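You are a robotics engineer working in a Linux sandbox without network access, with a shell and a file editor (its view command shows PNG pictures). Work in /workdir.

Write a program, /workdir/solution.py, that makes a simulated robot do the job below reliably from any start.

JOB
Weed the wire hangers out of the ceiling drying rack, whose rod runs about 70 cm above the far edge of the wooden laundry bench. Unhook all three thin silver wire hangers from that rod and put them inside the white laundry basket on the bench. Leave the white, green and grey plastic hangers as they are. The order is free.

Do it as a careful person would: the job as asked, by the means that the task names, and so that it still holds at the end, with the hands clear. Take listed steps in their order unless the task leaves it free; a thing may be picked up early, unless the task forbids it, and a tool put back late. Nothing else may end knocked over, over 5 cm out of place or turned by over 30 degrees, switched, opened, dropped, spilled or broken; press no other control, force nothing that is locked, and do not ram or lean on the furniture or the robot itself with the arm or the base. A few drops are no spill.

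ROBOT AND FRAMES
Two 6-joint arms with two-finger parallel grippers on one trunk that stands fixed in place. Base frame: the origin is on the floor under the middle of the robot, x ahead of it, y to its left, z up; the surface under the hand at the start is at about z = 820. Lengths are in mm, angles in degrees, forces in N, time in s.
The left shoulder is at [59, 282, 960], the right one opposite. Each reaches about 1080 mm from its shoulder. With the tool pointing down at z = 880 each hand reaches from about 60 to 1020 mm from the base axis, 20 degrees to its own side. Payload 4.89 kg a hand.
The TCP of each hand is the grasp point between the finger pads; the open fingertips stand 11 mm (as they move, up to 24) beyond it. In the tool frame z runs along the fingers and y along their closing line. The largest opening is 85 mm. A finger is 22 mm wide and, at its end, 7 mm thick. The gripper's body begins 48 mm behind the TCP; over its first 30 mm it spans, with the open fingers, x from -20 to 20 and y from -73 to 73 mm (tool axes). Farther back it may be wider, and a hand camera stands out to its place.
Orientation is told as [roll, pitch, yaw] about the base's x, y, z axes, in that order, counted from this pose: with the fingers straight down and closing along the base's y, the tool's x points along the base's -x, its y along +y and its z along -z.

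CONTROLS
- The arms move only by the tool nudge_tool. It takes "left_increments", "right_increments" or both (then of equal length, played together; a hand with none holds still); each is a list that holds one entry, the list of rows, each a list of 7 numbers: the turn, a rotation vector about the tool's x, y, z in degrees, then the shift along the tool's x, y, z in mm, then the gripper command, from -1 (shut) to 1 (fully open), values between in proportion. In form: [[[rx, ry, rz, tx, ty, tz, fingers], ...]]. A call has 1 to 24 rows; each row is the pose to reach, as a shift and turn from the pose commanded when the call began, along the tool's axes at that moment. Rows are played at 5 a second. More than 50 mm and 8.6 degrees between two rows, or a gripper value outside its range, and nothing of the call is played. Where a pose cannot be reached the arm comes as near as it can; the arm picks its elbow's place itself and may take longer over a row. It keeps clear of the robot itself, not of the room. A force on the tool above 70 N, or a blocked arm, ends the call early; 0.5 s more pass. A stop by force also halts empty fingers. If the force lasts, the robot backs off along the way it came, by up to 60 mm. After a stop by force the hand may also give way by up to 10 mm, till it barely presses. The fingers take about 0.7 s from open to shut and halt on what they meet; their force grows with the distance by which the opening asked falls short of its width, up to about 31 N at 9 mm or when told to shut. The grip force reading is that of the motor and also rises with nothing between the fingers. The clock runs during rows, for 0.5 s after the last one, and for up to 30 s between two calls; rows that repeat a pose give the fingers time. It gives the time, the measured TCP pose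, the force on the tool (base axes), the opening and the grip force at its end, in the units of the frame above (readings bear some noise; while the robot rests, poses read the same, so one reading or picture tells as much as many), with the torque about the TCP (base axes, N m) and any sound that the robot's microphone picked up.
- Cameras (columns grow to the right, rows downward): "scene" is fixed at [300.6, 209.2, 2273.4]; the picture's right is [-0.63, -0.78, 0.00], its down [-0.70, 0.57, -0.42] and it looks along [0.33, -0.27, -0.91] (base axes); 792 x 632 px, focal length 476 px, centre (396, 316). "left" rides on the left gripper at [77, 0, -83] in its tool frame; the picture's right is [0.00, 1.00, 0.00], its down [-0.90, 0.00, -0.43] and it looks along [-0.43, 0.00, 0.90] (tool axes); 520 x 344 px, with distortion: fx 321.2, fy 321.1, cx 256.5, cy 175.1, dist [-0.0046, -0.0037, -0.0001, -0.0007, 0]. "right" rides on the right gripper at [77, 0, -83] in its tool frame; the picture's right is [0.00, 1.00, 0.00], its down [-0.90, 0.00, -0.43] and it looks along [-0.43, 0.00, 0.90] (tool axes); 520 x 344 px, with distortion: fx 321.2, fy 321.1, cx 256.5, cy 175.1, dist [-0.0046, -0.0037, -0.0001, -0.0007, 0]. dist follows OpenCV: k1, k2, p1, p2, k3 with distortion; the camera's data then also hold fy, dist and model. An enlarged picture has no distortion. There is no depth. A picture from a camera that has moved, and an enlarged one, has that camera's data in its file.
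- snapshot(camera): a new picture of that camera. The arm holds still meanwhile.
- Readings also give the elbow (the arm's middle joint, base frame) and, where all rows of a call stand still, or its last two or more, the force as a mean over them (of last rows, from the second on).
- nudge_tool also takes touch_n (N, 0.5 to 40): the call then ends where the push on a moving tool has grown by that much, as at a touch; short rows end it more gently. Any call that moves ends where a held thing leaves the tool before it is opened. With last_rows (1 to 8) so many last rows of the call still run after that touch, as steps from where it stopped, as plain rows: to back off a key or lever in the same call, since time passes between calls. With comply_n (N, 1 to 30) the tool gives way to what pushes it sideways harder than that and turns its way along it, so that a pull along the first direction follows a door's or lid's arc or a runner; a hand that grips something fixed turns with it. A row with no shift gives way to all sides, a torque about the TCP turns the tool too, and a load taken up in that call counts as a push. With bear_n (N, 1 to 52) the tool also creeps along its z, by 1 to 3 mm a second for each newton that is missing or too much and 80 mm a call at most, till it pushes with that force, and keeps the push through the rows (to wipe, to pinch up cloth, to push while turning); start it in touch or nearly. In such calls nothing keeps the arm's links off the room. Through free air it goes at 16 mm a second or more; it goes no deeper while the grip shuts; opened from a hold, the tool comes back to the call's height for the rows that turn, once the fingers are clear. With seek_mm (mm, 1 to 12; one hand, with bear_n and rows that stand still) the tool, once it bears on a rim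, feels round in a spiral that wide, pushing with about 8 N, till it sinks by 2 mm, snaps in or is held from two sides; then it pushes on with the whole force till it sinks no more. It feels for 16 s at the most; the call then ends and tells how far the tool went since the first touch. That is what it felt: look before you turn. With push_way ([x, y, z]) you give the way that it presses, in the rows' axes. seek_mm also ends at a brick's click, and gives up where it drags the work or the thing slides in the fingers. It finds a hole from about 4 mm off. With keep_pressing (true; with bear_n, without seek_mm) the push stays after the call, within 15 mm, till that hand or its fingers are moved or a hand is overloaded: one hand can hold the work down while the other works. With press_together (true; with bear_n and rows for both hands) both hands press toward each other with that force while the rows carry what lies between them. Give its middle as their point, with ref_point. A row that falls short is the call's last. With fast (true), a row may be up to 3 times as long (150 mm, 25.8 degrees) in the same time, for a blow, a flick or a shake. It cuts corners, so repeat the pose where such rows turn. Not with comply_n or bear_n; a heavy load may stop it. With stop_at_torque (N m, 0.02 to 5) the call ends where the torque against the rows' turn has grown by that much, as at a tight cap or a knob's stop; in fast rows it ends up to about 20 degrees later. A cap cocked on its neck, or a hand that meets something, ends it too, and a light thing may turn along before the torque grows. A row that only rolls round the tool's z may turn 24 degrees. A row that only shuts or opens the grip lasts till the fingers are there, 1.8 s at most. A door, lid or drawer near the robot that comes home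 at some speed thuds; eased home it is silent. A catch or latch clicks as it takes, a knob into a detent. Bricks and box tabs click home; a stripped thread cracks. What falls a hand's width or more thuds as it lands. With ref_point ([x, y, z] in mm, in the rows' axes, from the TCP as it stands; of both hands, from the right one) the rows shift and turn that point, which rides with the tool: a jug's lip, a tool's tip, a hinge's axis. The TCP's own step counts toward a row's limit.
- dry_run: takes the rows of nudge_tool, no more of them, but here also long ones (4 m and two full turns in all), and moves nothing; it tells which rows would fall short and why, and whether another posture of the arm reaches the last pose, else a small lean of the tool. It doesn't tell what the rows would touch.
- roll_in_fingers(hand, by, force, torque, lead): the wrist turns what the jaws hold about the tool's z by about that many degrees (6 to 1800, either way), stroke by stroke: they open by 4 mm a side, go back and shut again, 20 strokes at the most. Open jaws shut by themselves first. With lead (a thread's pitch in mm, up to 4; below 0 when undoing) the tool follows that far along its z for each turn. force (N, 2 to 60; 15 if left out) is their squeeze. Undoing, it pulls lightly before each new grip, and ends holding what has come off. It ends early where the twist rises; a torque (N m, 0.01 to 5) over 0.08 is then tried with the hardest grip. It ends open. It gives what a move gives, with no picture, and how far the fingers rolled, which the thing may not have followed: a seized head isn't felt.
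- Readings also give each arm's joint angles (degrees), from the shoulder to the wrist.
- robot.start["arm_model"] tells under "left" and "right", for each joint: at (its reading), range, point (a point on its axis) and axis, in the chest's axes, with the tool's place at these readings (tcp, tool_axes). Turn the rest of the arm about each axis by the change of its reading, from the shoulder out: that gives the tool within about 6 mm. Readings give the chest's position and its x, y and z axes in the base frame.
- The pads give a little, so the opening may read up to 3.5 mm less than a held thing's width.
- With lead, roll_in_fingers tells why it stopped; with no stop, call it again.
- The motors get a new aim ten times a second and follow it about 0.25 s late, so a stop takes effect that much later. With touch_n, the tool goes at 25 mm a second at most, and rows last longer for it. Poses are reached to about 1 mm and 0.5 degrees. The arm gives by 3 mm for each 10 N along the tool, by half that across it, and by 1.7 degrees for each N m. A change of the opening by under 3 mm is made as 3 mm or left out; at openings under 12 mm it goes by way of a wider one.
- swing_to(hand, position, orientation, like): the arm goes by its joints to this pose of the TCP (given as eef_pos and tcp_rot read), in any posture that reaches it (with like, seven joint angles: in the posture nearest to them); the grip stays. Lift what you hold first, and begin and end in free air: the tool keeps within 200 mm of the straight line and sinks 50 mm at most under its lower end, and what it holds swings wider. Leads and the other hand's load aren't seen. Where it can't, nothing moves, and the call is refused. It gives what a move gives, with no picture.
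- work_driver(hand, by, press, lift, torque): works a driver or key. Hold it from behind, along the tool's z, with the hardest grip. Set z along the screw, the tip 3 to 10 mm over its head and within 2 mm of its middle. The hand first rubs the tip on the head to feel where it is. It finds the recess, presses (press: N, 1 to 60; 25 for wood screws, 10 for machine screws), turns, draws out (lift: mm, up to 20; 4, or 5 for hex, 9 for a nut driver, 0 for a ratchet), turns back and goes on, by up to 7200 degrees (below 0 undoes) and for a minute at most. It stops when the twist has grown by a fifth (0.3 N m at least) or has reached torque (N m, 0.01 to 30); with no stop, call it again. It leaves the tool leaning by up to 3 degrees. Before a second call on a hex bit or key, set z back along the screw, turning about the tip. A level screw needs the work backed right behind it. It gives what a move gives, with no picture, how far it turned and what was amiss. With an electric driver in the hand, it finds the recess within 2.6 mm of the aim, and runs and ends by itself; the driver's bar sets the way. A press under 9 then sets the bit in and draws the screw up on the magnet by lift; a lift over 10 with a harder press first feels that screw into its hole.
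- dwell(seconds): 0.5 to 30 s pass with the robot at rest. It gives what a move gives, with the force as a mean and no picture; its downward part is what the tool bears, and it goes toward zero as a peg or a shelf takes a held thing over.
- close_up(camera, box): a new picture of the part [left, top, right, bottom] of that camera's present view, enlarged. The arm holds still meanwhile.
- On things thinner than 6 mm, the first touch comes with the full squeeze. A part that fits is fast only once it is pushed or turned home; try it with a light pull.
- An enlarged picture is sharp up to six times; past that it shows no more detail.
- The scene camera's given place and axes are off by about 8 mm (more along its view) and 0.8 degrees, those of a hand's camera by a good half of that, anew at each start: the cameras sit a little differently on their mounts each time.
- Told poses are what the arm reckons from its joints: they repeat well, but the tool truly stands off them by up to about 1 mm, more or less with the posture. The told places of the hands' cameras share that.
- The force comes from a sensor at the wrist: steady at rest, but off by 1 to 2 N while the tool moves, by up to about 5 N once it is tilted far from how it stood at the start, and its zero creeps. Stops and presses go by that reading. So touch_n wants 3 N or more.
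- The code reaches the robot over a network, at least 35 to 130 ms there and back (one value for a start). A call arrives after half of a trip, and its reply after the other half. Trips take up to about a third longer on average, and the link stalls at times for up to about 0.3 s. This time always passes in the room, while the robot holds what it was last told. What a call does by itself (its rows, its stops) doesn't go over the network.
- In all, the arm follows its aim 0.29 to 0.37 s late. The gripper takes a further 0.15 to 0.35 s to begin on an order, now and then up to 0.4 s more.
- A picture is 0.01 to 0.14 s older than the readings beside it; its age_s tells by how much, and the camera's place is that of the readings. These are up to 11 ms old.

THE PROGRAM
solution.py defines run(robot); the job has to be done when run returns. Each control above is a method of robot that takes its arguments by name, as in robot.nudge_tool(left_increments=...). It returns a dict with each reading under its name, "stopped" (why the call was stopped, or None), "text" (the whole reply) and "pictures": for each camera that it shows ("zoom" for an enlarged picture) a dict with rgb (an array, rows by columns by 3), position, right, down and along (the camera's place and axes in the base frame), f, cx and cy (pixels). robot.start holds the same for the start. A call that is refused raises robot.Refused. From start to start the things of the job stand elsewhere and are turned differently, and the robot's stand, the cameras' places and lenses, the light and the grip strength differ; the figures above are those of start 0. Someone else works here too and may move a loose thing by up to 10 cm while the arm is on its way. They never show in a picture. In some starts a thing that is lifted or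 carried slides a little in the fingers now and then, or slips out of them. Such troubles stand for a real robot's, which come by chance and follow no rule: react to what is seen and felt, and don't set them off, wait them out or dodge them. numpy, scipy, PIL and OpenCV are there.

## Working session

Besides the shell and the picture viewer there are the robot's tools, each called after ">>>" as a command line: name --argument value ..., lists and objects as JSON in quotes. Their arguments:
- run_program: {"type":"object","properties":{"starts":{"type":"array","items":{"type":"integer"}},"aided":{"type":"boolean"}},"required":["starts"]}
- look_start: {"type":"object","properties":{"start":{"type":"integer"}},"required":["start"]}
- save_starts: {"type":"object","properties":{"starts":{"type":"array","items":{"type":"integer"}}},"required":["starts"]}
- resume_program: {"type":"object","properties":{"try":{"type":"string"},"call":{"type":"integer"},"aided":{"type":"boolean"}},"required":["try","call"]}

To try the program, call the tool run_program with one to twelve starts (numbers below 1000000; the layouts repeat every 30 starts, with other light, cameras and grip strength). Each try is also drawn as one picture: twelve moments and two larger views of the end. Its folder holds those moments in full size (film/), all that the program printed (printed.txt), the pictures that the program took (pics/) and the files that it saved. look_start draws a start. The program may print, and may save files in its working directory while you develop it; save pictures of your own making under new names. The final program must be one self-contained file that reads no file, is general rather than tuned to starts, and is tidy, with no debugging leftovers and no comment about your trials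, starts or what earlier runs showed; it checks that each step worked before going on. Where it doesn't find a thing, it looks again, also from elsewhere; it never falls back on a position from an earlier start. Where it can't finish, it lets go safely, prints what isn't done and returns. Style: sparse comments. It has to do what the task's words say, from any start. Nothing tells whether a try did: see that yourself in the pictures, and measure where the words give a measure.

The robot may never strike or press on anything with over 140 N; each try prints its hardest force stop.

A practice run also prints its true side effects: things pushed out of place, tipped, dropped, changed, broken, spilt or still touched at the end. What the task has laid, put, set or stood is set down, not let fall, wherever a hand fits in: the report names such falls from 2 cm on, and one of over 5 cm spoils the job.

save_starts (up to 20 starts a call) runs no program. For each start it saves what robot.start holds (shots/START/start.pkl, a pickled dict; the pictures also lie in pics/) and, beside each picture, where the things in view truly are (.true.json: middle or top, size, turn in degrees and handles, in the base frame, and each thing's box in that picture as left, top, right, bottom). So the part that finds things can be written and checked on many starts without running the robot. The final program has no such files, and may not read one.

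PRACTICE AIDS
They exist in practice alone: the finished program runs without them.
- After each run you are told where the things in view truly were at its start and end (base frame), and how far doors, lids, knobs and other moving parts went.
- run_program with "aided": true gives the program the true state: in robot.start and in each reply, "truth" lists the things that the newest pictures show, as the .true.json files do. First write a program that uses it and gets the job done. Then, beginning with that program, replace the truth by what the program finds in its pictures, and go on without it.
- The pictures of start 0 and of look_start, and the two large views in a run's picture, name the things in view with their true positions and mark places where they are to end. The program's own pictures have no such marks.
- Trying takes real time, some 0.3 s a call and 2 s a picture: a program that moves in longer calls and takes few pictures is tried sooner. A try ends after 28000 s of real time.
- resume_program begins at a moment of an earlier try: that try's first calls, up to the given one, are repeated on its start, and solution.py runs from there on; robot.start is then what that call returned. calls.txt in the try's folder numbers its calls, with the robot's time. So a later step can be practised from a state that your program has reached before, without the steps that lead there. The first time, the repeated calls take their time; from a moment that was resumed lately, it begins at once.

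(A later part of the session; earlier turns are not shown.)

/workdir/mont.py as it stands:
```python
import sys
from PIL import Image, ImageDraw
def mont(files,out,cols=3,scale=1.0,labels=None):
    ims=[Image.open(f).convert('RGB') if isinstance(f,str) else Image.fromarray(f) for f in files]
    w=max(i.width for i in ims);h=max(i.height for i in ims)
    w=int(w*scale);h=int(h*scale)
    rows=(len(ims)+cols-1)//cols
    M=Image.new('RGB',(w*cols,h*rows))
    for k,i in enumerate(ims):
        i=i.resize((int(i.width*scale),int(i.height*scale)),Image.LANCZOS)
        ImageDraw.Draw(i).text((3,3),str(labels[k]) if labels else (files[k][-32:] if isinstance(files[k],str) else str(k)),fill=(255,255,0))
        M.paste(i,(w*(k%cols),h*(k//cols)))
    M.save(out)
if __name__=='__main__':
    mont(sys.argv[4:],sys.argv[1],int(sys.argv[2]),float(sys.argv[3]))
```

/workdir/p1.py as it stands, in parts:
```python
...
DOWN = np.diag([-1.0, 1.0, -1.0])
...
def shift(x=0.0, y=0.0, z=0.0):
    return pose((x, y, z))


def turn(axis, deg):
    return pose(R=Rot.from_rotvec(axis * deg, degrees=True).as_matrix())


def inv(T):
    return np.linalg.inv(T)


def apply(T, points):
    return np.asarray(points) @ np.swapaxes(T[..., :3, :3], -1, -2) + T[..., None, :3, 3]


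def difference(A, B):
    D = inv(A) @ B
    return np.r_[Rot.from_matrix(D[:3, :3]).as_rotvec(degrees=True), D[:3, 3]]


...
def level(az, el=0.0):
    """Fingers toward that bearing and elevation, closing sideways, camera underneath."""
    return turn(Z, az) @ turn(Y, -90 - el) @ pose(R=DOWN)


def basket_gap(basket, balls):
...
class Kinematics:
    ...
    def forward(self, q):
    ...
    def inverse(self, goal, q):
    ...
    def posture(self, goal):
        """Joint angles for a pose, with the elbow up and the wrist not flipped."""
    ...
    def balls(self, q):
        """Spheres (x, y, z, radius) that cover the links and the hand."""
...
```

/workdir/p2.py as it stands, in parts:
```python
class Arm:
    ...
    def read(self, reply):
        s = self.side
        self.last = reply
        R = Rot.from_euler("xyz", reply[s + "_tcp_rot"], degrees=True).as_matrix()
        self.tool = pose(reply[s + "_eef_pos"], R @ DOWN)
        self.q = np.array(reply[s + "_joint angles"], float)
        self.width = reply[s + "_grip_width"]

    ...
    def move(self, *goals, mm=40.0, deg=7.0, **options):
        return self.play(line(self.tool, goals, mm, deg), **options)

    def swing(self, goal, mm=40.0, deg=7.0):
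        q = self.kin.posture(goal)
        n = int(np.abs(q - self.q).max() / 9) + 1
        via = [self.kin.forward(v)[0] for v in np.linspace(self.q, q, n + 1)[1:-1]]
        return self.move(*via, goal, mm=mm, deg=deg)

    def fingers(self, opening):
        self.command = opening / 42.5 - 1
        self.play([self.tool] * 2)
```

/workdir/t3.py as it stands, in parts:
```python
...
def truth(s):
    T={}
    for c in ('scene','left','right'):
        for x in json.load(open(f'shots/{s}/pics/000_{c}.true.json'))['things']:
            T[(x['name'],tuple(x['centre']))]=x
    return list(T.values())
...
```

View /workdir/v/a.png

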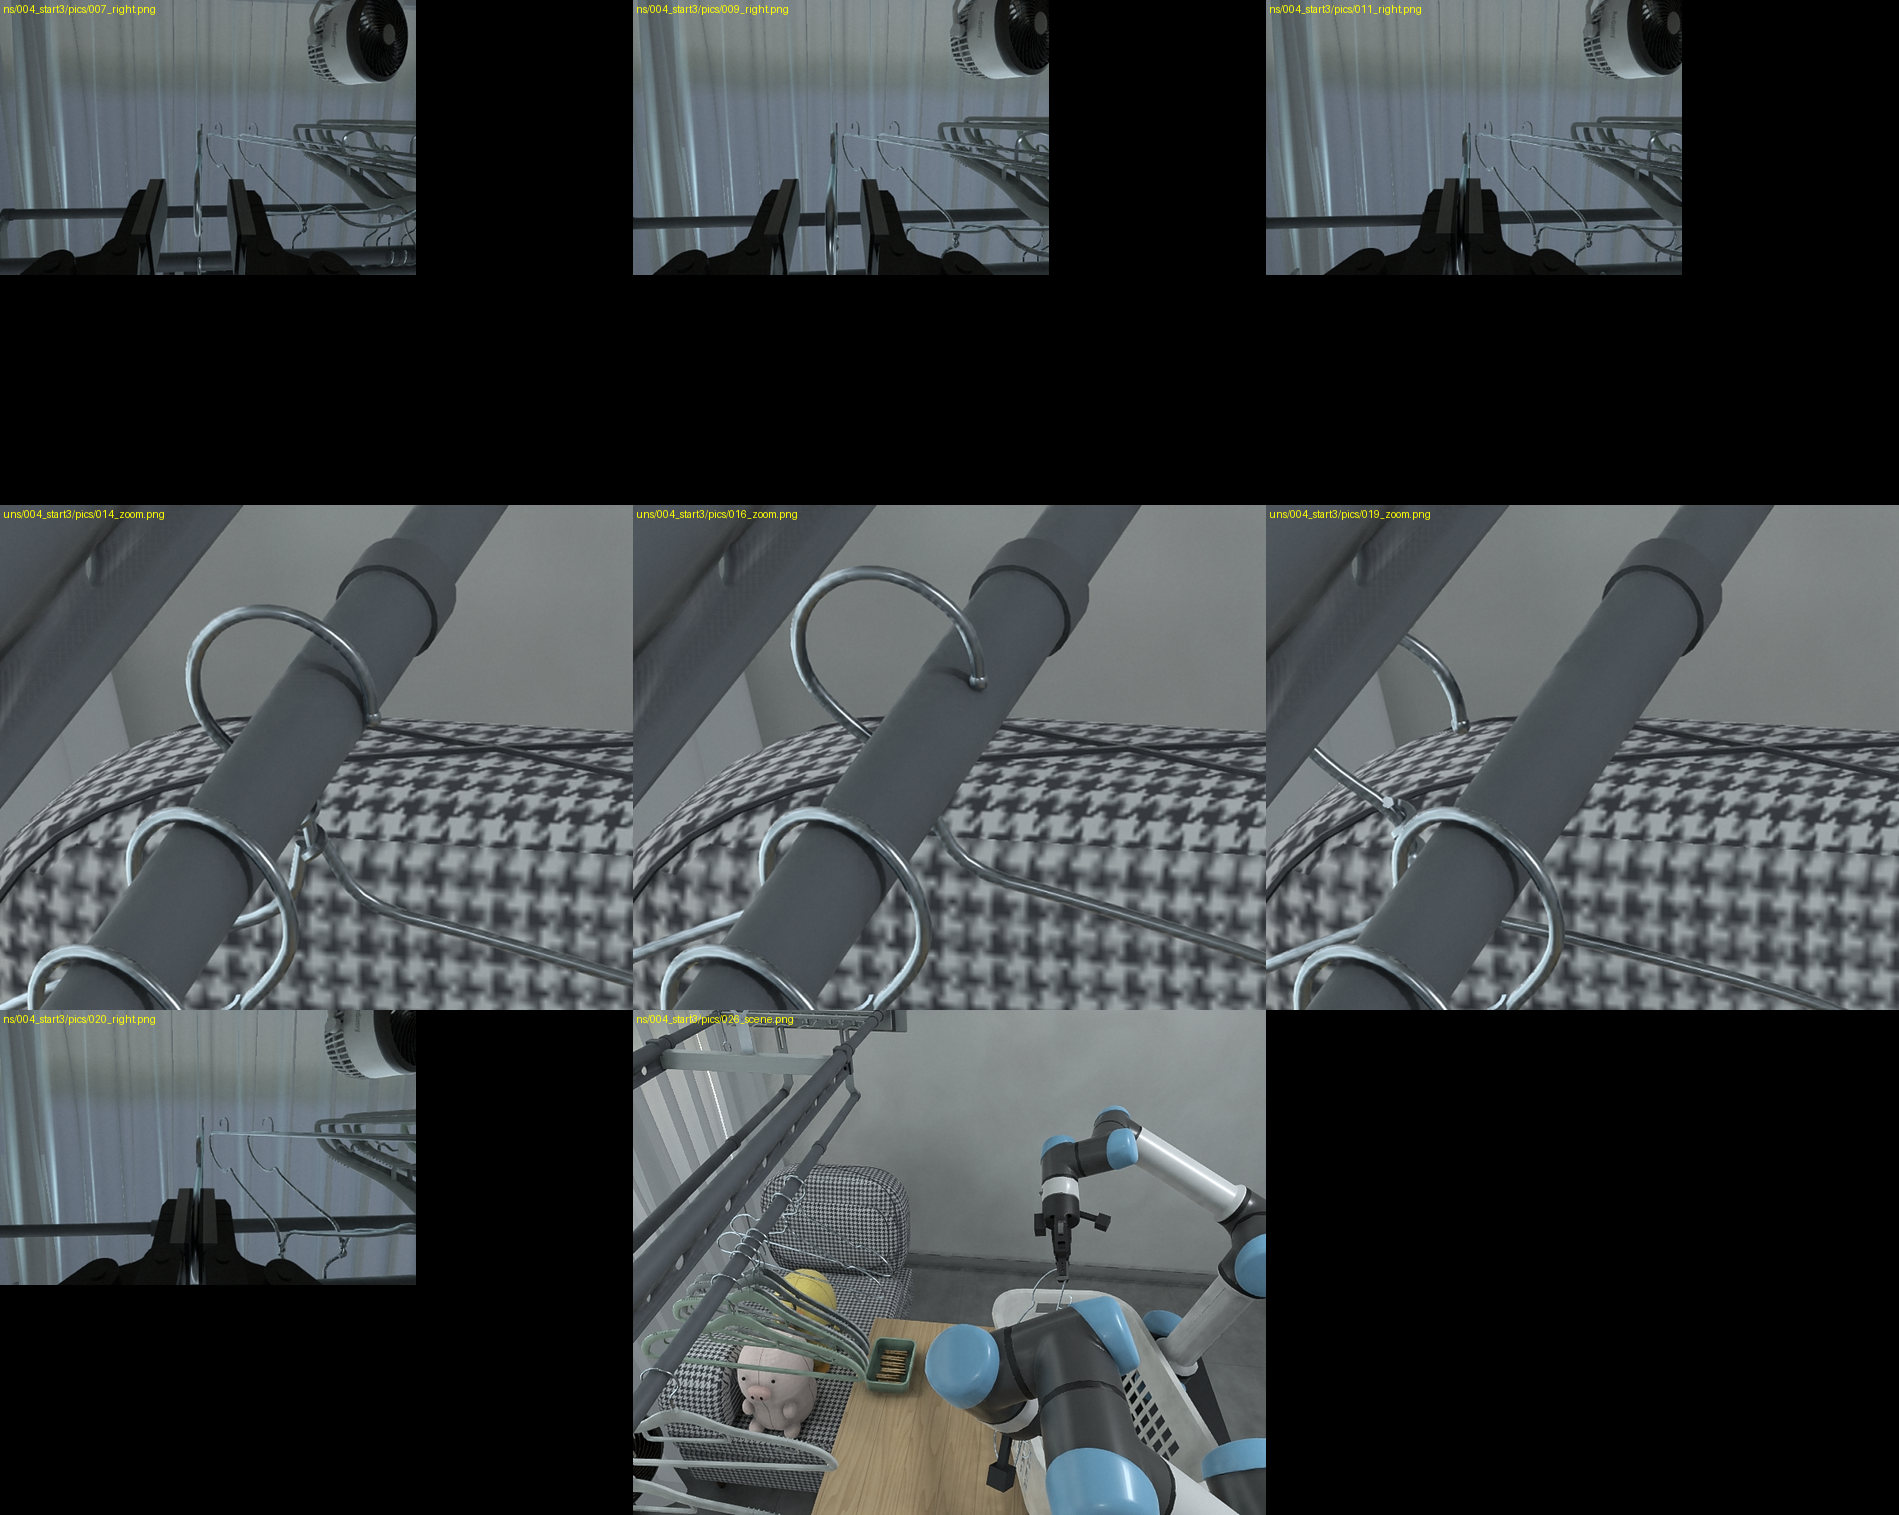

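```bash
cd /workdir; python3 - <<'E'
from solution import *
np.set_printoptions(precision=1,suppress=True)
d=pickle.load(open('shots/3/start.pkl','rb'))
K=Kinematics(d,'right')
Hh=shift(450,30,1280)@turn(Z,70)@turn(Y,30)@turn(X,90)
H=shift(940,-297,1326)@turn(Z,4);E=end_grip(20)
a=K.posture(H@shift(-203-170,0,-10)@turn(Y,20)@shift(203)@E);b=K.posture(Hh@E)
for q in np.linspace(a,b,8): print(apply(K.forward(q)[0]@inv(E),[(210,0,0)]))
E
cat > e3.py <<'E'
def end_grip(pitch,u,v): return shift(u,0,v)@level(0,-pitch)@shift(z=-5)
def tr(r): print('   truth',[(x['centre'],x['yaw'],x['tilt'],x['foot_top_z']) for x in r['truth'] if x['name']=='wire hanger'][0])
def run(robot):
    np.set_printoptions(precision=1,suppress=True)
    R=Arm(robot,'right')
    t=robot.start['truth']
    h=sorted([x for x in t if x['name']=='wire hanger'],key=lambda x:x['centre'][1])[0]
    az=(h['yaw']+90)%180-90; s=1 if abs(h['yaw'])<90 else -1
    H=shift(*h['centre'][:2],1326)@turn(Z,az)
    E=end_grip(20,-198,6)
    R.command=30/42.5-1
    R.swing(H@shift(-130)@E)
    R.move(H@shift(-30)@E)
    R.move(H@E,mm=15)
    R.fingers(0)
    E=inv(H)@R.tool
    def chk():
        tr(robot.snapshot(camera='right'));print('   expected',apply(R.tool@inv(E),[(0,0,83)]))
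    R.move(H@shift(0,0,14)@E,mm=7); chk()
    robot.dwell(seconds=10); chk()
    R.move(*[H@shift(s*u,0,v)@E for u,v in [(0,17),(4,25),(11,32)]],mm=5); chk()
    R.move(*[H@shift(s*u,0,v)@E for u,v in [(24,44),(40,44),(47,27)]],mm=7); chk()
    robot.dwell(seconds=10); chk()
    R.move(H@shift(s*47,0,-42)@E,mm=15);chk()
    R.move(H@shift(-50,0,-45)@E,H@shift(-170,-30,-45)@E,mm=25);chk()
    R.move(H@shift(-170,-30,-45)@turn(X,90)@E,mm=25);chk()
    robot.dwell(seconds=20); chk()
E
cat p1.py p2.py e3.py > solution.py
```

```text
[[ 955.1 -295.9 1174.7]]
[[ 904.  -214.7 1099.1]]
[[ 835.4 -132.8 1048.1]]
[[ 757.4  -52.6 1024.9]]
[[ 678.8   23.4 1029.8]]
[[ 607.6   92.6 1060.1]]
[[ 550.6  152.4 1110.8]]
[[ 512.2  200.9 1175. ]]
```

>>> run_program --starts '[3,8,13,21]' --aided true

```text
start 3: the program ran to its end; ended at 66 s after 22 calls; force stops 0; side effects: wire hanger is still touched; picture: runs/005_start3/film.png
truly, at the start (base frame, mm): wire hanger middle [940.0, -297.0, 1409.0], turned 4.0 degrees; laundry basket middle [380.0, -149.0, 955.0], turned -90.0 degrees; wire hanger middle [940.0, -210.0, 1409.0], turned 163.0 degrees; wire hanger middle [940.0, -141.0, 1409.0], turned -17.0 degrees; peg jaw middle [615.0, -391.0, 825.0], turned to -0.0 degrees (shut 0.0, open 16.0); clothes peg middle [609.0, -397.0, 825.0], turned -15.0 degrees; plastic hanger middle [940.0, 289.0, 1410.0], turned -175.0 degrees; clothes peg middle [692.0, -350.0, 825.0], turned -70.0 degrees
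truly, at the end (base frame, mm): wire hanger middle [780.0, -416.0, 1278.0], turned 6.0 degrees; laundry basket middle [380.0, -149.0, 955.0], turned -90.0 degrees; wire hanger middle [940.0, -210.0, 1409.0], turned 163.0 degrees; wire hanger middle [940.0, -141.0, 1409.0], turned -17.0 degrees; plastic hanger middle [940.0, 289.0, 1410.0], turned -175.0 degrees
truly, parts that move: peg jaw turns from 0 (shut) to 16 (open) degrees: -0 at the start, -0 to -0 on the way, -0 at the end; right rack extension slides from -190 (shut) to 120 (open) mm: 0 at the start, 0 to 0 on the way, 0 at the end
  t 4.8 right [608.7, -320.1, 1333.7] F [0.7, -0.1, 1.2] M [0.03, 0.07, 0.06] w 30.4 0.0 None []
  t 6.1 right [707.7, -313.1, 1334.0] F [-0.4, -0.6, 2.0] M [0.03, 0.12, 0.12] w 30.4 0.1 None []
  t 7.5 right [737.3, -310.8, 1333.5] F [0.6, -0.2, 1.7] M [0.03, 0.14, 0.09] w 30.4 0.0 None []
  t 9.2 right [737.3, -310.9, 1333.4] F [0.6, -0.5, 1.7] M [0.04, 0.13, 0.13] w 4.1 28.5 None []
  t 10.6 right [737.5, -311.0, 1347.9] F [0.9, -0.5, -0.3] M [0.03, 0.26, 0.11] w 4.1 28.5 None []
   truth ([941.0, -296.0, 1422.0], 4.0, 1, [1311.0, 1534.0])
   expected [[ 940.9 -297.1 1421.7]]
   truth ([941.0, -296.0, 1421.0], 4.0, 1, [1309.0, 1534.0])
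   expected [[ 940.9 -297.1 1421.7]]
  t 23.2 right [748.5, -309.9, 1364.5] F [0.4, -0.5, 0.8] M [0.01, 0.39, 0.12] w 4.1 28.9 None []
   truth ([951.0, -295.0, 1440.0], 4.0, 0, [1330.0, 1551.0])
   expected [[ 951.1 -296.1 1440.5]]
  t 25.9 right [784.3, -307.5, 1361.6] F [0.4, -1.2, 0.5] M [0.04, 0.34, 0.23] w 4.1 28.3 None []
   truth ([987.0, -293.0, 1437.0], 4.0, 0, [1326.0, 1547.0])
   expected [[ 986.7 -293.7 1437.9]]
   truth ([988.0, -293.0, 1435.0], 4.0, 0, [1324.0, 1547.0])
   expected [[ 986.7 -293.7 1437.9]]
  t 38.5 right [784.1, -307.6, 1290.8] F [0.7, -1.3, 1.3] M [0.06, 0.48, 0.24] w 4.1 28.3 None []
   truth ([988.0, -293.0, 1364.0], 4.0, 1, [1250.0, 1477.0])
   expected [[ 986.9 -293.8 1366. ]]
  t 41.2 right [569.9, -353.5, 1287.7] F [0.3, -1.6, 0.9] M [0.08, 0.4, 0.27] w 4.1 27.7 None []
   truth ([774.0, -338.0, 1359.0], 4.0, 1, [1245.0, 1474.0])
   expected [[ 772.7 -339.7 1362.9]]
  t 44.7 right [569.6, -359.8, 1281.3] F [0.5, -1.3, 2.0] M [-0.12, 0.55, 0.28] w 4.1 28.5 None []
   truth ([780.0, -416.0, 1279.0], 6.0, 91, [1274.0, 1284.0])
   expected [[ 777.9 -420.  1283. ]]
   truth ([780.0, -416.0, 1278.0], 6.0, 92, [1271.0, 1284.0])
   expected [[ 777.9 -420.  1283. ]]

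start 8: the program ran to its end; ended at 64 s after 22 calls; force stops 0; side effects: wire hanger on the floor; basket is still touched; picture: runs/005_start8/film.png
truly, at the start (base frame, mm): wire hanger middle [940.0, -297.0, 1409.0], turned 4.0 degrees; laundry basket middle [380.0, -213.0, 955.0], turned -90.0 degrees; wire hanger middle [940.0, -210.0, 1409.0], turned 163.0 degrees; wire hanger middle [940.0, -141.0, 1409.0], turned -17.0 degrees; plastic hanger middle [940.0, 289.0, 1410.0], turned -175.0 degrees
truly, at the end (base frame, mm): laundry basket middle [379.0, -215.0, 955.0], turned -90.0 degrees; wire hanger middle [940.0, -210.0, 1409.0], turned 163.0 degrees; wire hanger middle [940.0, -141.0, 1409.0], turned -17.0 degrees; plastic hanger middle [940.0, 289.0, 1410.0], turned -175.0 degrees
truly, parts that move: right rack extension slides from -190 (shut) to 120 (open) mm: 0 at the start, 0 to 0 on the way, 0 at the end
  t 4.8 right [608.0, -320.2, 1334.0] F [2.5, 2.5, -2.3] M [-0.03, -0.22, -0.24] w 29.7 0.1 None []
  t 6.1 right [708.1, -312.5, 1333.7] F [2.0, 2.1, -2.5] M [-0.02, -0.28, -0.22] w 29.7 0.0 None []
  t 7.2 right [737.7, -311.5, 1333.3] F [2.3, 1.7, -2.1] M [0.01, -0.24, -0.16] w 29.7 0.0 None []
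  t 8.9 right [737.9, -311.5, 1333.1] F [2.2, 1.9, -2.1] M [0.0, -0.24, -0.18] w 4.1 19.0 None []
  t 10.0 right [738.0, -311.5, 1347.2] F [2.2, 2.2, -4.6] M [-0.03, -0.26, -0.22] w 4.1 18.3 None []
   truth ([944.0, -296.0, 1413.0], 4.0, 3, [1293.0, 1534.0])
   expected [[ 940.4 -297.  1422.4]]
   truth ([944.0, -296.0, 1413.0], 4.0, 3, [1293.0, 1534.0])
   expected [[ 940.4 -297.  1422.4]]
  t 22.4 right [748.4, -310.8, 1365.6] F [1.2, 2.5, -2.9] M [-0.06, -0.32, -0.23] w 4.1 18.2 None []
   truth ([952.0, -295.0, 1437.0], 4.0, 2, [1321.0, 1552.0])
   expected [[ 949.8 -296.3 1443.3]]
  t 25.1 right [784.6, -307.8, 1359.6] F [2.8, 2.2, -3.5] M [-0.02, -0.24, -0.19] w 4.1 18.1 None []
   truth ([775.0, -307.0, 1148.0], -176.0, 122, [910.0, 1385.0])
   expected [[ 987.2 -293.  1434.1]]
   truth ([776.0, -307.0, 1148.0], -176.0, 122, [910.0, 1386.0])
   expected [[ 987.2 -293.  1434.1]]
  t 37.5 right [785.5, -308.3, 1291.7] F [2.4, 3.2, -3.5] M [-0.06, -0.26, -0.36] w 4.1 18.3 None []
   truth ([778.0, -308.0, 1080.0], -176.0, 122, [842.0, 1318.0])
   expected [[ 987.9 -293.8 1366.9]]
  t 40.2 right [569.8, -352.6, 1286.2] F [2.5, 2.4, -3.1] M [0.0, -0.35, -0.26] w 0.0 17.1 stopped in row 9 (right hand): the held thing left the tool; the commanded pose is now the measured one ['stopped in row 9 (right hand): the held thing left the tool; the commanded pose is now the measured one']
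   truth ([770.0, -441.0, 872.0], 145.0, 58, [802.0, 942.0])
   expected [[ 771.3 -337.9 1363.5]]
  t 43.5 right [571.0, -360.3, 1280.4] F [2.5, 4.1, -2.8] M [0.25, -0.39, -0.37] w 0.0 17.8 None ['heard: thud, thud']
   truth ([620.0, -1168.0, 2.0], -171.0, 90, [0.0, 4.0])
   expected [[ 778.5 -421.5 1281.3]]
   truth ([620.0, -1168.0, 2.0], -171.0, 90, [0.0, 4.0])
   expected [[ 778.5 -421.5 1281.3]]

start 13: the program ran to its end; ended at 63 s after 22 calls; force stops 0; side effects: loose peg tipped; loose peg on the floor; loose peg was pushed out of place; basket is still touched; picture: runs/005_start13/film.png
truly, at the start (base frame, mm): wire hanger middle [940.0, -297.0, 1409.0], turned 4.0 degrees; laundry basket middle [380.0, -176.0, 955.0], turned -90.0 degrees; wire hanger middle [940.0, -210.0, 1409.0], turned 163.0 degrees; wire hanger middle [940.0, -141.0, 1409.0], turned -17.0 degrees; plastic hanger middle [940.0, 289.0, 1410.0], turned -175.0 degrees
truly, at the end (base frame, mm): wire hanger middle [672.0, -434.0, 836.0], turned 88.0 degrees; laundry basket middle [379.0, -177.0, 955.0], turned -90.0 degrees; wire hanger middle [940.0, -210.0, 1409.0], turned 163.0 degrees; wire hanger middle [940.0, -141.0, 1409.0], turned -17.0 degrees; plastic hanger middle [940.0, 289.0, 1410.0], turned -175.0 degrees
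truly, parts that move: right rack extension slides from -190 (shut) to 120 (open) mm: 0 at the start, 0 to 0 on the way, 0 at the end
  t 4.5 right [608.1, -320.4, 1333.5] F [1.1, 3.2, -0.2] M [-0.14, 0.04, -0.38] w 30.0 0.0 None []
  t 5.7 right [707.4, -313.5, 1334.0] F [0.4, 3.0, 0.2] M [-0.15, 0.01, -0.35] w 30.0 0.1 None []
  t 7.0 right [738.0, -310.4, 1334.0] F [0.7, 3.5, 0.0] M [-0.17, 0.03, -0.42] w 30.0 0.0 None []
  t 8.6 right [738.4, -310.6, 1333.6] F [0.9, 3.5, 0.2] M [-0.16, 0.06, -0.43] w 4.1 34.0 None []
  t 9.7 right [738.3, -310.5, 1347.0] F [0.7, 3.2, -1.5] M [-0.17, 0.2, -0.4] w 4.1 34.3 None []
   truth ([940.0, -296.0, 1423.0], 4.0, 0, [1313.0, 1533.0])
   expected [[ 939.7 -297.3 1423.1]]
   truth ([940.0, -295.0, 1423.0], 4.0, 0, [1313.0, 1533.0])
   expected [[ 939.7 -297.3 1423.1]]
  t 22.0 right [749.8, -310.2, 1366.2] F [0.4, 3.2, -1.2] M [-0.17, 0.23, -0.38] w 4.1 34.1 None []
   truth ([951.0, -294.0, 1442.0], 4.0, 0, [1331.0, 1552.0])
   expected [[ 951.1 -295.9 1442.3]]
  t 24.5 right [785.3, -307.0, 1359.9] F [0.5, 3.4, -0.5] M [-0.2, 0.32, -0.4] w 4.1 34.0 None []
   truth ([988.0, -293.0, 1434.0], 4.0, 1, [1323.0, 1545.0])
   expected [[ 987.1 -294.8 1435. ]]
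   truth ([988.0, -293.0, 1434.0], 4.0, 1, [1322.0, 1546.0])
   expected [[ 987.1 -294.8 1435. ]]
  t 36.8 right [785.0, -307.7, 1291.8] F [0.8, 3.1, -0.5] M [-0.19, 0.34, -0.34] w 4.1 34.1 None []
   truth ([987.0, -292.0, 1365.0], 4.0, 1, [1252.0, 1477.0])
   expected [[ 987.  -294.3 1366.1]]
  t 39.4 right [571.0, -352.9, 1287.6] F [1.1, 3.0, -1.1] M [0.03, 0.24, -0.25] w 4.1 34.9 None []
   truth ([684.0, -345.0, 1098.0], -5.0, 87, [880.0, 1316.0])
   expected [[ 772.3 -338.6 1363.7]]
  t 42.5 right [570.9, -360.1, 1282.0] F [1.2, 2.8, 0.3] M [-0.05, 0.04, -0.21] w 0.0 28.5 stopped in row 12 (right hand): the held thing left the tool; the commanded pose is now the measured one ['heard: thud, thud', 'stopped in row 12 (right hand): the held thing left the tool; the commanded pose is now the measured one']
   truth ([672.0, -434.0, 836.0], 88.0, 97, [790.0, 883.0])
   expected [[ 777.5 -420.6 1294.5]]
   truth ([672.0, -434.0, 836.0], 88.0, 97, [790.0, 883.0])
   expected [[ 777.5 -420.6 1294.5]]

start 21: the program ran to its end; ended at 64 s after 22 calls; force stops 0; side effects: wire hanger is still touched; picture: runs/005_start21/film.png
truly, at the start (base frame, mm): wire hanger middle [940.0, -297.0, 1409.0], turned 4.0 degrees; laundry basket middle [380.0, -145.0, 955.0], turned -90.0 degrees; wire hanger middle [940.0, -210.0, 1409.0], turned 163.0 degrees; wire hanger middle [940.0, -141.0, 1409.0], turned -17.0 degrees; peg jaw middle [615.0, -387.0, 825.0], turned to -0.0 degrees (shut 0.0, open 16.0); clothes peg middle [609.0, -393.0, 825.0], turned -15.0 degrees; plastic hanger middle [940.0, 289.0, 1410.0], turned -175.0 degrees; clothes peg middle [692.0, -346.0, 825.0], turned -70.0 degrees
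truly, at the end (base frame, mm): wire hanger middle [785.0, -311.0, 1265.0], turned 35.0 degrees; laundry basket middle [380.0, -145.0, 955.0], turned -90.0 degrees; wire hanger middle [940.0, -210.0, 1409.0], turned 163.0 degrees; wire hanger middle [940.0, -141.0, 1409.0], turned -17.0 degrees; plastic hanger middle [940.0, 289.0, 1410.0], turned -175.0 degrees
truly, parts that move: peg jaw turns from 0 (shut) to 16 (open) degrees: -0 at the start, -0 to -0 on the way, -0 at the end; right rack extension slides from -190 (shut) to 120 (open) mm: 0 at the start, 0 to 0 on the way, 0 at the end
  t 4.7 right [608.1, -319.6, 1333.6] F [-3.5, 3.1, -2.3] M [-0.15, -0.46, -0.46] w 30.0 0.0 None []
  t 6.0 right [707.4, -313.6, 1334.0] F [-3.3, 2.7, -1.7] M [-0.15, -0.39, -0.39] w 30.0 0.1 None []
  t 7.2 right [737.9, -311.4, 1333.3] F [-4.1, 2.6, -1.8] M [-0.14, -0.42, -0.39] w 30.0 0.2 None []
  t 9.1 right [737.8, -311.5, 1333.3] F [-4.0, 2.7, -1.9] M [-0.15, -0.43, -0.41] w 4.0 27.4 None []
  t 10.3 right [738.3, -311.3, 1347.5] F [-3.4, 3.0, -3.8] M [-0.18, -0.29, -0.46] w 4.0 27.3 None []
   truth ([943.0, -297.0, 1416.0], 4.0, 2, [1299.0, 1534.0])
   expected [[ 941.  -296.8 1421.8]]
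   truth ([944.0, -297.0, 1414.0], 4.0, 3, [1293.0, 1535.0])
   expected [[ 941.  -296.8 1421.8]]
  t 22.6 right [748.9, -310.2, 1365.4] F [-4.5, 2.7, -2.6] M [-0.16, -0.44, -0.39] w 4.0 27.5 None []
   truth ([953.0, -295.0, 1437.0], 4.0, 1, [1322.0, 1552.0])
   expected [[ 950.2 -295.8 1443.6]]
  t 25.2 right [784.2, -308.4, 1360.5] F [-3.4, 2.7, -2.8] M [-0.19, -0.16, -0.39] w 4.0 27.0 None []
   truth ([994.0, -293.0, 1415.0], 4.0, 6, [1283.0, 1547.0])
   expected [[ 986.9 -293.5 1434.8]]
   truth ([1004.0, -293.0, 1347.0], 4.0, 26, [1157.0, 1538.0])
   expected [[ 986.9 -293.5 1434.8]]
  t 37.5 right [784.7, -308.3, 1291.0] F [-3.2, 3.1, -2.6] M [-0.19, -0.12, -0.43] w 4.0 27.2 None []
   truth ([1004.0, -293.0, 1272.0], 4.0, 27, [1077.0, 1467.0])
   expected [[ 987.2 -293.8 1366. ]]
  t 40.1 right [571.2, -352.8, 1286.9] F [-2.8, 3.1, -3.0] M [-0.19, -0.14, -0.47] w 4.0 27.0 None []
   truth ([789.0, -338.0, 1259.0], 4.0, 30, [1058.0, 1460.0])
   expected [[ 773.4 -338.4 1362.6]]
  t 43.4 right [570.1, -360.9, 1280.5] F [-2.9, 4.9, -4.5] M [0.04, -0.18, -0.82] w 4.4 27.8 None []
   truth ([785.0, -311.0, 1267.0], 35.0, 95, [1248.0, 1286.0])
   expected [[ 777.8 -421.5 1281.4]]
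   truth ([785.0, -311.0, 1265.0], 35.0, 96, [1242.0, 1287.0])
   expected [[ 777.8 -421.5 1281.4]]
```

```bash
cd /workdir; cat > t7.py <<'E'
from t5 import *
def flipped(K,T):
    wrist = apply(T, [(0, 0, -242)])[0] - K.point[0]
    bearing = np.arctan2(K.inward * wrist[1], wrist[0]) - np.arcsin(min(1, 134 / np.hypot(*wrist[:2])))
    return K.inverse(T@turn(Z,180),[np.degrees(bearing),10,0,60,-10,-90,0])
def hump(el):
    phi=np.radians(el+20.7-27.5)
    return shift(-150-61*np.sin(phi),0,61*np.cos(phi))@level(0,el)@shift(z=-5)
def clamp(u,a,el=0): return shift(u)@turn(X,el*np.sign(a))@level(a)@turn(Z,90)@shift(z=-10)
G={'end':(end_grip(20),0),'hump0':(hump(0),0),'hump17':(hump(17),0),'notch':(shift(-120,0,58)@level(0,-18)@shift(z=-12),0),'h17f':(hump(17),1),'h30f':(hump(30),1),
'c183+':(clamp(-183,42),0),'c183-':(clamp(-183,-42),0),'c110+':(clamp(-110,28),0),'c110-':(clamp(-110,-28),0)}
if __name__=='__main__':
  print(list(G))
  for s in (1,3,4,7,11,14,15,18,24):
    d=pickle.load(open(f'shots/{s}/start.pkl','rb'));t=truth(s)
    b=[x for x in t if 'laundry' in x['name']][0];B=shift(*b['centre'][:2])@turn(Z,b['yaw'])
    K=Kinematics(d,'right')
    print('start',s,b['centre'],b['yaw'])
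    for h in [x for x in t if x['name']=='wire hanger']:
        o=[];sg=1 if abs(h['yaw'])<90 else -1; az0=(h['yaw']+90)%180-90
        for n,(g,f) in G.items():
            def gap(az,du,dv):
                T=shift(*h['centre'][:2],1326)@turn(Z,az)@shift(du,0,dv)@g
                q=flipped(K,T) if f else K.posture(T)
                return -99 if q is None else round(basket_gap(B,K.balls(q)))
            o.append('%4d/%4d'%(gap(az0,0,0),max(gap(az,max(0,42*sg),40) for az in (25,15,4,-6,-17,-28))))
        print('   ',h['centre'][1],' '.join(o))
E
python3 t7.py
```

```text
['end', 'hump0', 'hump17', 'notch', 'h17f', 'h30f', 'c183+', 'c183-', 'c110+', 'c110-']
start 1 [357.0, -420.0, 955.0] 89.0
    -397.0    9/  32  -11/   0  -24/ -12   -5/   0    2/  11    6/  19  -61/ -10   15/   5  -54/ -22   -6/ -16
    -310.0   59/  60   26/  28   10/  14   30/  29   43/  40   47/  47    2/  23  -99/  30   -6/   8  -17/  10
    -241.0   66/  50   30/  16   13/   3   34/  16   48/  28   54/  36   16/  18  -99/  22    5/  -2  -24/  -2
start 3 [380.0, -149.0, 955.0] -90.0
    -297.0   57/  65   31/  29   17/  16   37/  29   47/  42   50/  52  -20/  29   45/  36  -18/  11   24/  11
    -210.0   87/  88   48/  55   29/  41   54/  55   67/  68   74/  75   41/  58  -99/  58   27/  35  -18/  35
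    -141.0   86/  75   44/  37   22/  24   50/  36   64/  48   74/  60   51/  45  -99/  45   33/  19  -49/  19
start 4 [358.0, -160.0, 955.0] -90.0
    -197.0   57/  51   27/  17   13/   4   31/  16   43/  29   47/  38  -18/  22   26/  22  -19/  -1   10/  -1
    -110.0   64/  72   21/  37   -2/  24   28/  36   41/  49   52/  58   33/  42  -99/  41   14/  18  -99/  18
    -41.0   56/  53    5/  16  -26/   2   12/  11   25/  25   44/  38   36/  23  -99/  22   13/  -4  -99/  -4
start 7 [352.0, -135.0, 955.0] 83.0
    -397.0  -18/   6  -40/ -25  -52/ -37  -33/ -25  -26/ -14  -22/  -7  -48/ -37  -10/ -20  -51/ -43  -31/ -41
    -310.0   33/  34    0/   2  -13/ -10    4/   3   17/  14   21/  21  -25/  -2  -99/   5  -31/ -18  -36/ -15
    -241.0   39/  24    7/  -9   -9/ -20   10/  -9   23/   2   27/  11   -9/  -7  -99/  -2  -20/ -25  -41/ -24
start 11 [407.0, -162.0, 955.0] 74.0
    -397.0   12/  36   -9/   3  -23/  -8   -3/   3    4/  14    8/  23  -58/  -8   19/   9  -52/ -20   -3/ -13
    -311.0   62/  63   30/  32   15/  19   33/  33   46/  44   50/  51    4/  26  -99/  35   -4/  12   -8/  14
    -241.0   69/  54   35/  21   21/   8   39/  20   53/  32   57/  41   19/  22  -99/  27    9/   3  -13/   4
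start 14 [380.0, -201.0, 955.0] -90.0
    -397.0   30/  52   10/  20   -6/   6   16/  19   23/  31   27/  39  -39/  10   36/  24  -37/  -3   14/   2
    -311.0   79/  81   45/  47   28/  32   49/  48   63/  60   67/  68   21/  43  -99/  49   13/  27   -1/  28
    -241.0   86/  69   49/  34   30/  21   53/  34   67/  47   73/  55   36/  38  -99/  40   24/  16  -11/  16
start 15 [336.0, -110.0, 955.0] 92.0
    -297.0   19/  28   -4/  -5  -19/ -18    0/  -5    9/   6   12/  15  -54/  -7   11/   0  -48/ -23   -9/ -21
    -210.0   50/  51   13/  19   -4/   7   19/  19   32/  31   38/  38    5/  21  -99/  23   -7/   1  -45/   1
    -141.0   50/  39   11/   3  -10/ -10   16/   2   29/  13   38/  25   15/  10  -99/  10   -1/ -15  -52/ -14
start 18 [352.0, -234.0, 955.0] 88.0
    -197.0   49/  43   20/  10    6/  -3   23/   9   35/  22   39/  30  -25/  15   21/  16  -26/  -8    3/  -8
    -110.0   57/  64   15/  30   -6/  17   22/  30   35/  41   46/  51   27/  35  -99/  35    8/  11  -99/  12
    -41.0   50/  46    0/  10  -29/  -3    8/   6   21/  19   38/  32   30/  17  -99/  16    8/  -9  -99/ -10
start 24 [337.0, -250.0, 955.0] -90.0
    -297.0   14/  23   -9/  -9  -23/ -21   -5/ -10    4/   2    8/  10  -60/ -11    7/  -4  -54/ -28  -13/ -25
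    -210.0   46/  46   10/  15   -7/   3   15/  15   28/  26   34/  34    0/  16  -99/  19  -12/  -2  -48/  -3
    -141.0   46/  34    8/  -1  -13/ -13   13/  -2   25/   9   34/  21   10/   6  -99/   6   -5/ -18  -52/ -18
```

```bash
cd /workdir; cat > e4.py <<'E'
import pickle
def tr(r): print('   truth',[(x['centre'],x['yaw'],x['tilt'],x['foot_top_z']) for x in r['truth'] if x['name']=='wire hanger'][0])
def flipped(K,T):
    wrist = apply(T, [(0, 0, -242)])[0] - K.point[0]
    bearing = np.arctan2(K.inward * wrist[1], wrist[0]) - np.arcsin(min(1, 134 / np.hypot(*wrist[:2])))
    return K.inverse(T,[np.degrees(bearing),0,0,80,10,-90,0])
def hump(el,u,v): return shift(u,0,v)@level(0,el)@turn(Z,180)@shift(z=-5)
def zoom(robot,P,half):
    c=robot.start['pictures']['scene']
    d=np.array(P)-c['position']; z=d@c['along']
    u,v=c['cx']+c['f']*(d@c['right'])/z, c['cy']+c['f']*(d@c['down'])/z
    h=c['f']*half/z
    return robot.close_up(camera='scene',box=[int(max(0,u-h*1.25)),int(max(0,v-h)),int(min(792,u+h*1.25)),int(min(632,v+h))])
def swing_to(A,T,q):
    r=A.robot.swing_to(hand=A.side,position=T[:3,3].tolist(),orientation=Rot.from_matrix(T[:3,:3]@DOWN).as_euler('xyz',degrees=True).tolist(),like=q.tolist())
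    print(r['text']);A.read(r)
def run(robot):
    np.set_printoptions(precision=1,suppress=True)
    R=Arm(robot,'right')
    t=robot.start['truth']
    h=sorted([x for x in t if x['name']=='wire hanger'],key=lambda x:x['centre'][1])[0]
    az=(h['yaw']+90)%180-90; s=1 if abs(h['yaw'])<90 else -1
    H=shift(*h['centre'][:2],1326)@turn(Z,az)
    E=hump(30,-168,57)
    T=H@shift(-160)@E
    q=flipped(R.kin,T);print(q)
    swing_to(R,T,q)
    R.command=20/42.5-1
    R.move(H@E@shift(z=-70))
    R.move(H@E@shift(z=-15),mm=15)
    R.fingers(8)
    zoom(robot,R.tool[:3,3],110)
    for d in range(-12,25,4):
        R.move(H@E@shift(z=d),mm=2)
        print(d,difference(H@E,R.tool));tr(robot.snapshot(camera='right'))
    zoom(robot,R.tool[:3,3],110)
E
cat p1.py p2.py e4.py > solution.py; python3 -c "
from solution import *
d=pickle.load(open('shots/3/start.pkl','rb'))
K=Kinematics(d,'right')
q=flipped(K,shift(940,-297,1326)@turn(Z,4)@shift(-160)@hump(30,-168,57));print(q)
B=shift(380,-149)@turn(Z,-90)
for v in np.linspace(K.at,q,8): print(K.forward(v)[0][:3,3].round(),basket_gap(B,K.balls(v)))
"
```

```text
[ -8.45170786 -16.26225808   0.         109.54094937  33.88656627
 -79.23639298   6.29456315]
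[ 513. -282. 1230.] 83.6353123310356
[ 473. -192. 1222.] 84.20536605130752
[ 453. -119. 1255.] 84.22616550217211
[ 462.  -78. 1312.] 84.23592218687253
[ 498.  -80. 1370.] 84.18611344880912
[ 549. -127. 1408.] 80.66250430916915
[ 593. -212. 1412.] 77.14700810111549
[ 608. -320. 1380.] 73.6413877949193
```

>>> run_program --starts '[8]' --aided true

```text
start 8: the program crashed; ended at 0 s after 1 calls; force stops 0; side effects: none; picture: runs/006_start8/film.png
truly, at the start (base frame, mm): wire hanger middle [940.0, -297.0, 1409.0], turned 4.0 degrees; laundry basket middle [380.0, -213.0, 955.0], turned -90.0 degrees; wire hanger middle [940.0, -210.0, 1409.0], turned 163.0 degrees; wire hanger middle [940.0, -141.0, 1409.0], turned -17.0 degrees; plastic hanger middle [940.0, 289.0, 1410.0], turned -175.0 degrees
truly, at the end (base frame, mm): wire hanger middle [940.0, -297.0, 1409.0], turned 4.0 degrees; laundry basket middle [380.0, -213.0, 955.0], turned -90.0 degrees; wire hanger middle [940.0, -210.0, 1409.0], turned 163.0 degrees; wire hanger middle [940.0, -141.0, 1409.0], turned -17.0 degrees; plastic hanger middle [940.0, 289.0, 1410.0], turned -175.0 degrees
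[ -8.4 -16.2   0.  109.6  33.9 -79.3   6.3]
Traceback (most recent call last):
  File "solution.py", line 216, in run
    swing_to(R,T,q)
    ~~~~~~~~^^^^^^^
  File "solution.py", line 204, in swing_to
    r=A.robot.swing_to(hand=A.side,position=T[:3,3].tolist(),orientation=Rot.from_matrix(T[:3,:3]@DOWN).as_euler('xyz',degrees=True).tolist(),like=q.tolist())
Refused: it found no way there; nothing moved
```

```bash
cd /workdir; python3 - <<'E'
s=open('e4.py').read()
s=s.replace("    swing_to(R,T,q)\n","""    qs=np.linspace(R.q,q,25)[1:]
    for k in range(0,24,6):
        R.move(*[R.kin.forward(v)[0] for v in qs[k:k+6]],deg=8.4,mm=48);print(qs[k+5],R.q)
""")
open('e4.py','w').write(s)
E
cat p1.py p2.py e4.py > solution.py
```

```text
(no output)
```

>>> run_program --starts '[8]' --aided true

```text
start 8: the program ran to its end; ended at 25 s after 29 calls; force stops 0; side effects: wire hanger is still touched; picture: runs/007_start8/film.png
truly, at the start (base frame, mm): wire hanger middle [940.0, -297.0, 1409.0], turned 4.0 degrees; laundry basket middle [380.0, -213.0, 955.0], turned -90.0 degrees; wire hanger middle [940.0, -210.0, 1409.0], turned 163.0 degrees; wire hanger middle [940.0, -141.0, 1409.0], turned -17.0 degrees; plastic hanger middle [940.0, 289.0, 1410.0], turned -175.0 degrees
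truly, at the end (base frame, mm): wire hanger middle [955.0, -285.0, 1433.0], turned 7.0 degrees; laundry basket middle [380.0, -213.0, 955.0], turned -90.0 degrees; wire hanger middle [940.0, -209.0, 1409.0], turned 165.0 degrees; wire hanger middle [940.0, -141.0, 1409.0], turned -17.0 degrees; plastic hanger middle [940.0, -21.0, 1410.0], turned -16.0 degrees; plastic hanger middle [940.0, 0.0, 1410.0], turned -15.0 degrees; plastic hanger middle [940.0, 21.0, 1405.0], turned 167.0 degrees; plastic hanger middle [940.0, 43.0, 1410.0], turned -12.0 degrees; right rack extension middle [1035.0, -517.0, 1643.0], slid to 0.0 (shut -190.0, open 120.0); plastic hanger middle [940.0, 102.0, 1410.0], turned -1.0 degrees; sock clip middle [894.0, -597.0, 1702.0], turned to -0.0 degrees (shut 0.0, open 30.0); plastic hanger middle [940.0, 289.0, 1410.0], turned -175.0 degrees
truly, parts that move: right rack extension slides from -190 (shut) to 120 (open) mm: 0 at the start, 0 to 0 on the way, 0 at the end; sock clip turns from 0 (shut) to 30 (open) degrees: -0 at the start, -0 to -0 on the way, -0 at the end
  44.7 -37.    4.8] [ -6.3 -13.2   0.  102.6  45.2 -36.8   5. ]
  t 7.7 right [608.1, -320.0, 1380.1] F [3.5, 6.2, -1.4] M [0.52, -0.47, -0.68] w 85.3 0.1 None []
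[ -8.4 -16.2   0.  109.6  33.9 -79.3   6.3] [ -8.3 -16.3   0.  109.7  34.1 -79.4   6.2]
  t 9.7 right [707.7, -312.7, 1345.6] F [4.4, 5.1, -2.0] M [0.43, -0.62, -0.55] w 20.5 0.0 None []
  t 11.2 right [755.6, -309.8, 1372.9] F [4.0, 5.3, -2.3] M [0.44, -0.62, -0.56] w 20.5 0.1 None []
  t 12.7 right [755.5, -309.8, 1373.0] F [3.9, 5.1, -2.5] M [0.43, -0.63, -0.55] w 8.4 0.0 None []
  t 13.9 right [757.7, -309.7, 1374.9] F [3.7, 4.7, -2.2] M [0.41, -0.56, -0.51] w 8.4 0.0 None []
-12 [ -0.1  -0.    0.1   0.4  -0.  -11.8]
   truth ([940.0, -297.0, 1409.0], 4.0, 0, [1299.0, 1519.0])
  t 15.1 right [760.7, -309.4, 1375.9] F [3.6, 4.9, -2.7] M [0.43, -0.63, -0.52] w 8.4 0.1 None []
-8 [ 0.2 -0.  -0.3 -0.3 -0.1 -8.7]
   truth ([940.0, -297.0, 1409.0], 4.0, 0, [1299.0, 1519.0])
  t 16.5 right [764.6, -309.1, 1378.6] F [4.2, 5.6, -1.7] M [0.45, -0.56, -0.59] w 8.4 0.1 None []
-4 [-0.1 -0.   0.1  0.1 -0.2 -4. ]
   truth ([940.0, -297.0, 1409.0], 4.0, 0, [1299.0, 1519.0])
  t 17.7 right [768.3, -308.9, 1380.6] F [3.5, 5.7, -2.2] M [0.48, -0.58, -0.62] w 8.4 0.1 None []
0 [-0.  -0.   0.1 -0.  -0.1  0.2]
   truth ([941.0, -297.0, 1409.0], 4.0, 0, [1299.0, 1519.0])
  t 18.8 right [771.3, -309.5, 1382.3] F [3.2, 5.2, -2.8] M [0.45, -0.59, -0.55] w 8.4 0.1 None []
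4 [ 0.2 -0.  -0.3 -0.   0.7  3.6]
   truth ([944.0, -297.0, 1410.0], 4.0, 0, [1300.0, 1520.0])
  t 20.2 right [775.0, -308.6, 1385.1] F [3.2, 5.6, -2.5] M [0.46, -0.56, -0.63] w 8.4 0.0 None []
8 [-0.  -0.   0.1  0.5  0.1  8.3]
   truth ([947.0, -295.0, 1413.0], 4.0, 0, [1302.0, 1523.0])
  t 21.4 right [778.4, -308.4, 1385.8] F [2.2, 5.6, -2.4] M [0.45, -0.48, -0.63] w 8.4 0.1 None []
12 [-0.  -0.1  0.1 -0.6  0.1 11.6]
   truth ([950.0, -294.0, 1415.0], 5.0, 1, [1303.0, 1527.0])
  t 22.8 right [781.5, -307.6, 1388.0] F [-0.4, 4.4, -4.8] M [0.37, -0.5, -0.5] w 8.4 0.1 None []
16 [ 0.2 -0.2 -0.3 -0.2 -0.5 15.4]
   truth ([952.0, -292.0, 1421.0], 5.0, 2, [1305.0, 1537.0])
  t 24.2 right [786.2, -308.2, 1391.6] F [2.5, 5.1, -3.0] M [0.44, -0.55, -0.54] w 8.4 0.1 None []
20 [-0.   0.3  0.2  0.6  0.4 21.2]
   truth ([954.0, -286.0, 1430.0], 7.0, 3, [1308.0, 1553.0])
  t 25.3 right [787.9, -307.5, 1392.4] F [2.3, 5.5, -2.7] M [0.46, -0.5, -0.6] w 8.4 0.1 None []
24 [-0.  -0.2  0.1  0.4 -0.1 23.2]
   truth ([955.0, -285.0, 1433.0], 7.0, 4, [1309.0, 1557.0])
```

```bash
cd /workdir; head -8 runs/007_start8/printed.txt; python3 mont.py v/a.png 2 1 runs/007_start8/pics/*zoom.png
```

```text
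[ -8.4 -16.2   0.  109.6  33.9 -79.3   6.3]
  t 1.9 right [455.8, -135.0, 1243.4] F [0.3, 0.8, 1.1] M [-0.16, 0.01, -0.04] w 85.3 0.1 None []
[-1.7 -6.9  0.  88.1 66.3 47.7  1.9] [-1.7 -6.8  0.  87.9 66.2 47.8  2. ]
  t 3.9 right [477.0, -73.2, 1343.3] F [1.2, 3.8, 1.2] M [-0.15, 0.03, 0.06] w 85.3 0.0 None []
[ -4.  -10.    0.   95.2  55.5   5.4   3.4] [ -4.  -10.    0.   95.   54.5   5.2   2.7]
  t 5.8 right [560.9, -145.7, 1411.8] F [2.8, 5.4, 0.2] M [0.4, -0.18, -0.14] w 85.3 0.0 None []
[ -6.2 -13.1   0.  102.4  44.7 -37.    4.8] [ -6.3 -13.2   0.  102.6  45.2 -36.8   5. ]
  t 7.7 right [608.1, -320.0, 1380.1] F [3.5, 6.2, -1.4] M [0.52, -0.47, -0.68] w 85.3 0.1 None []
```

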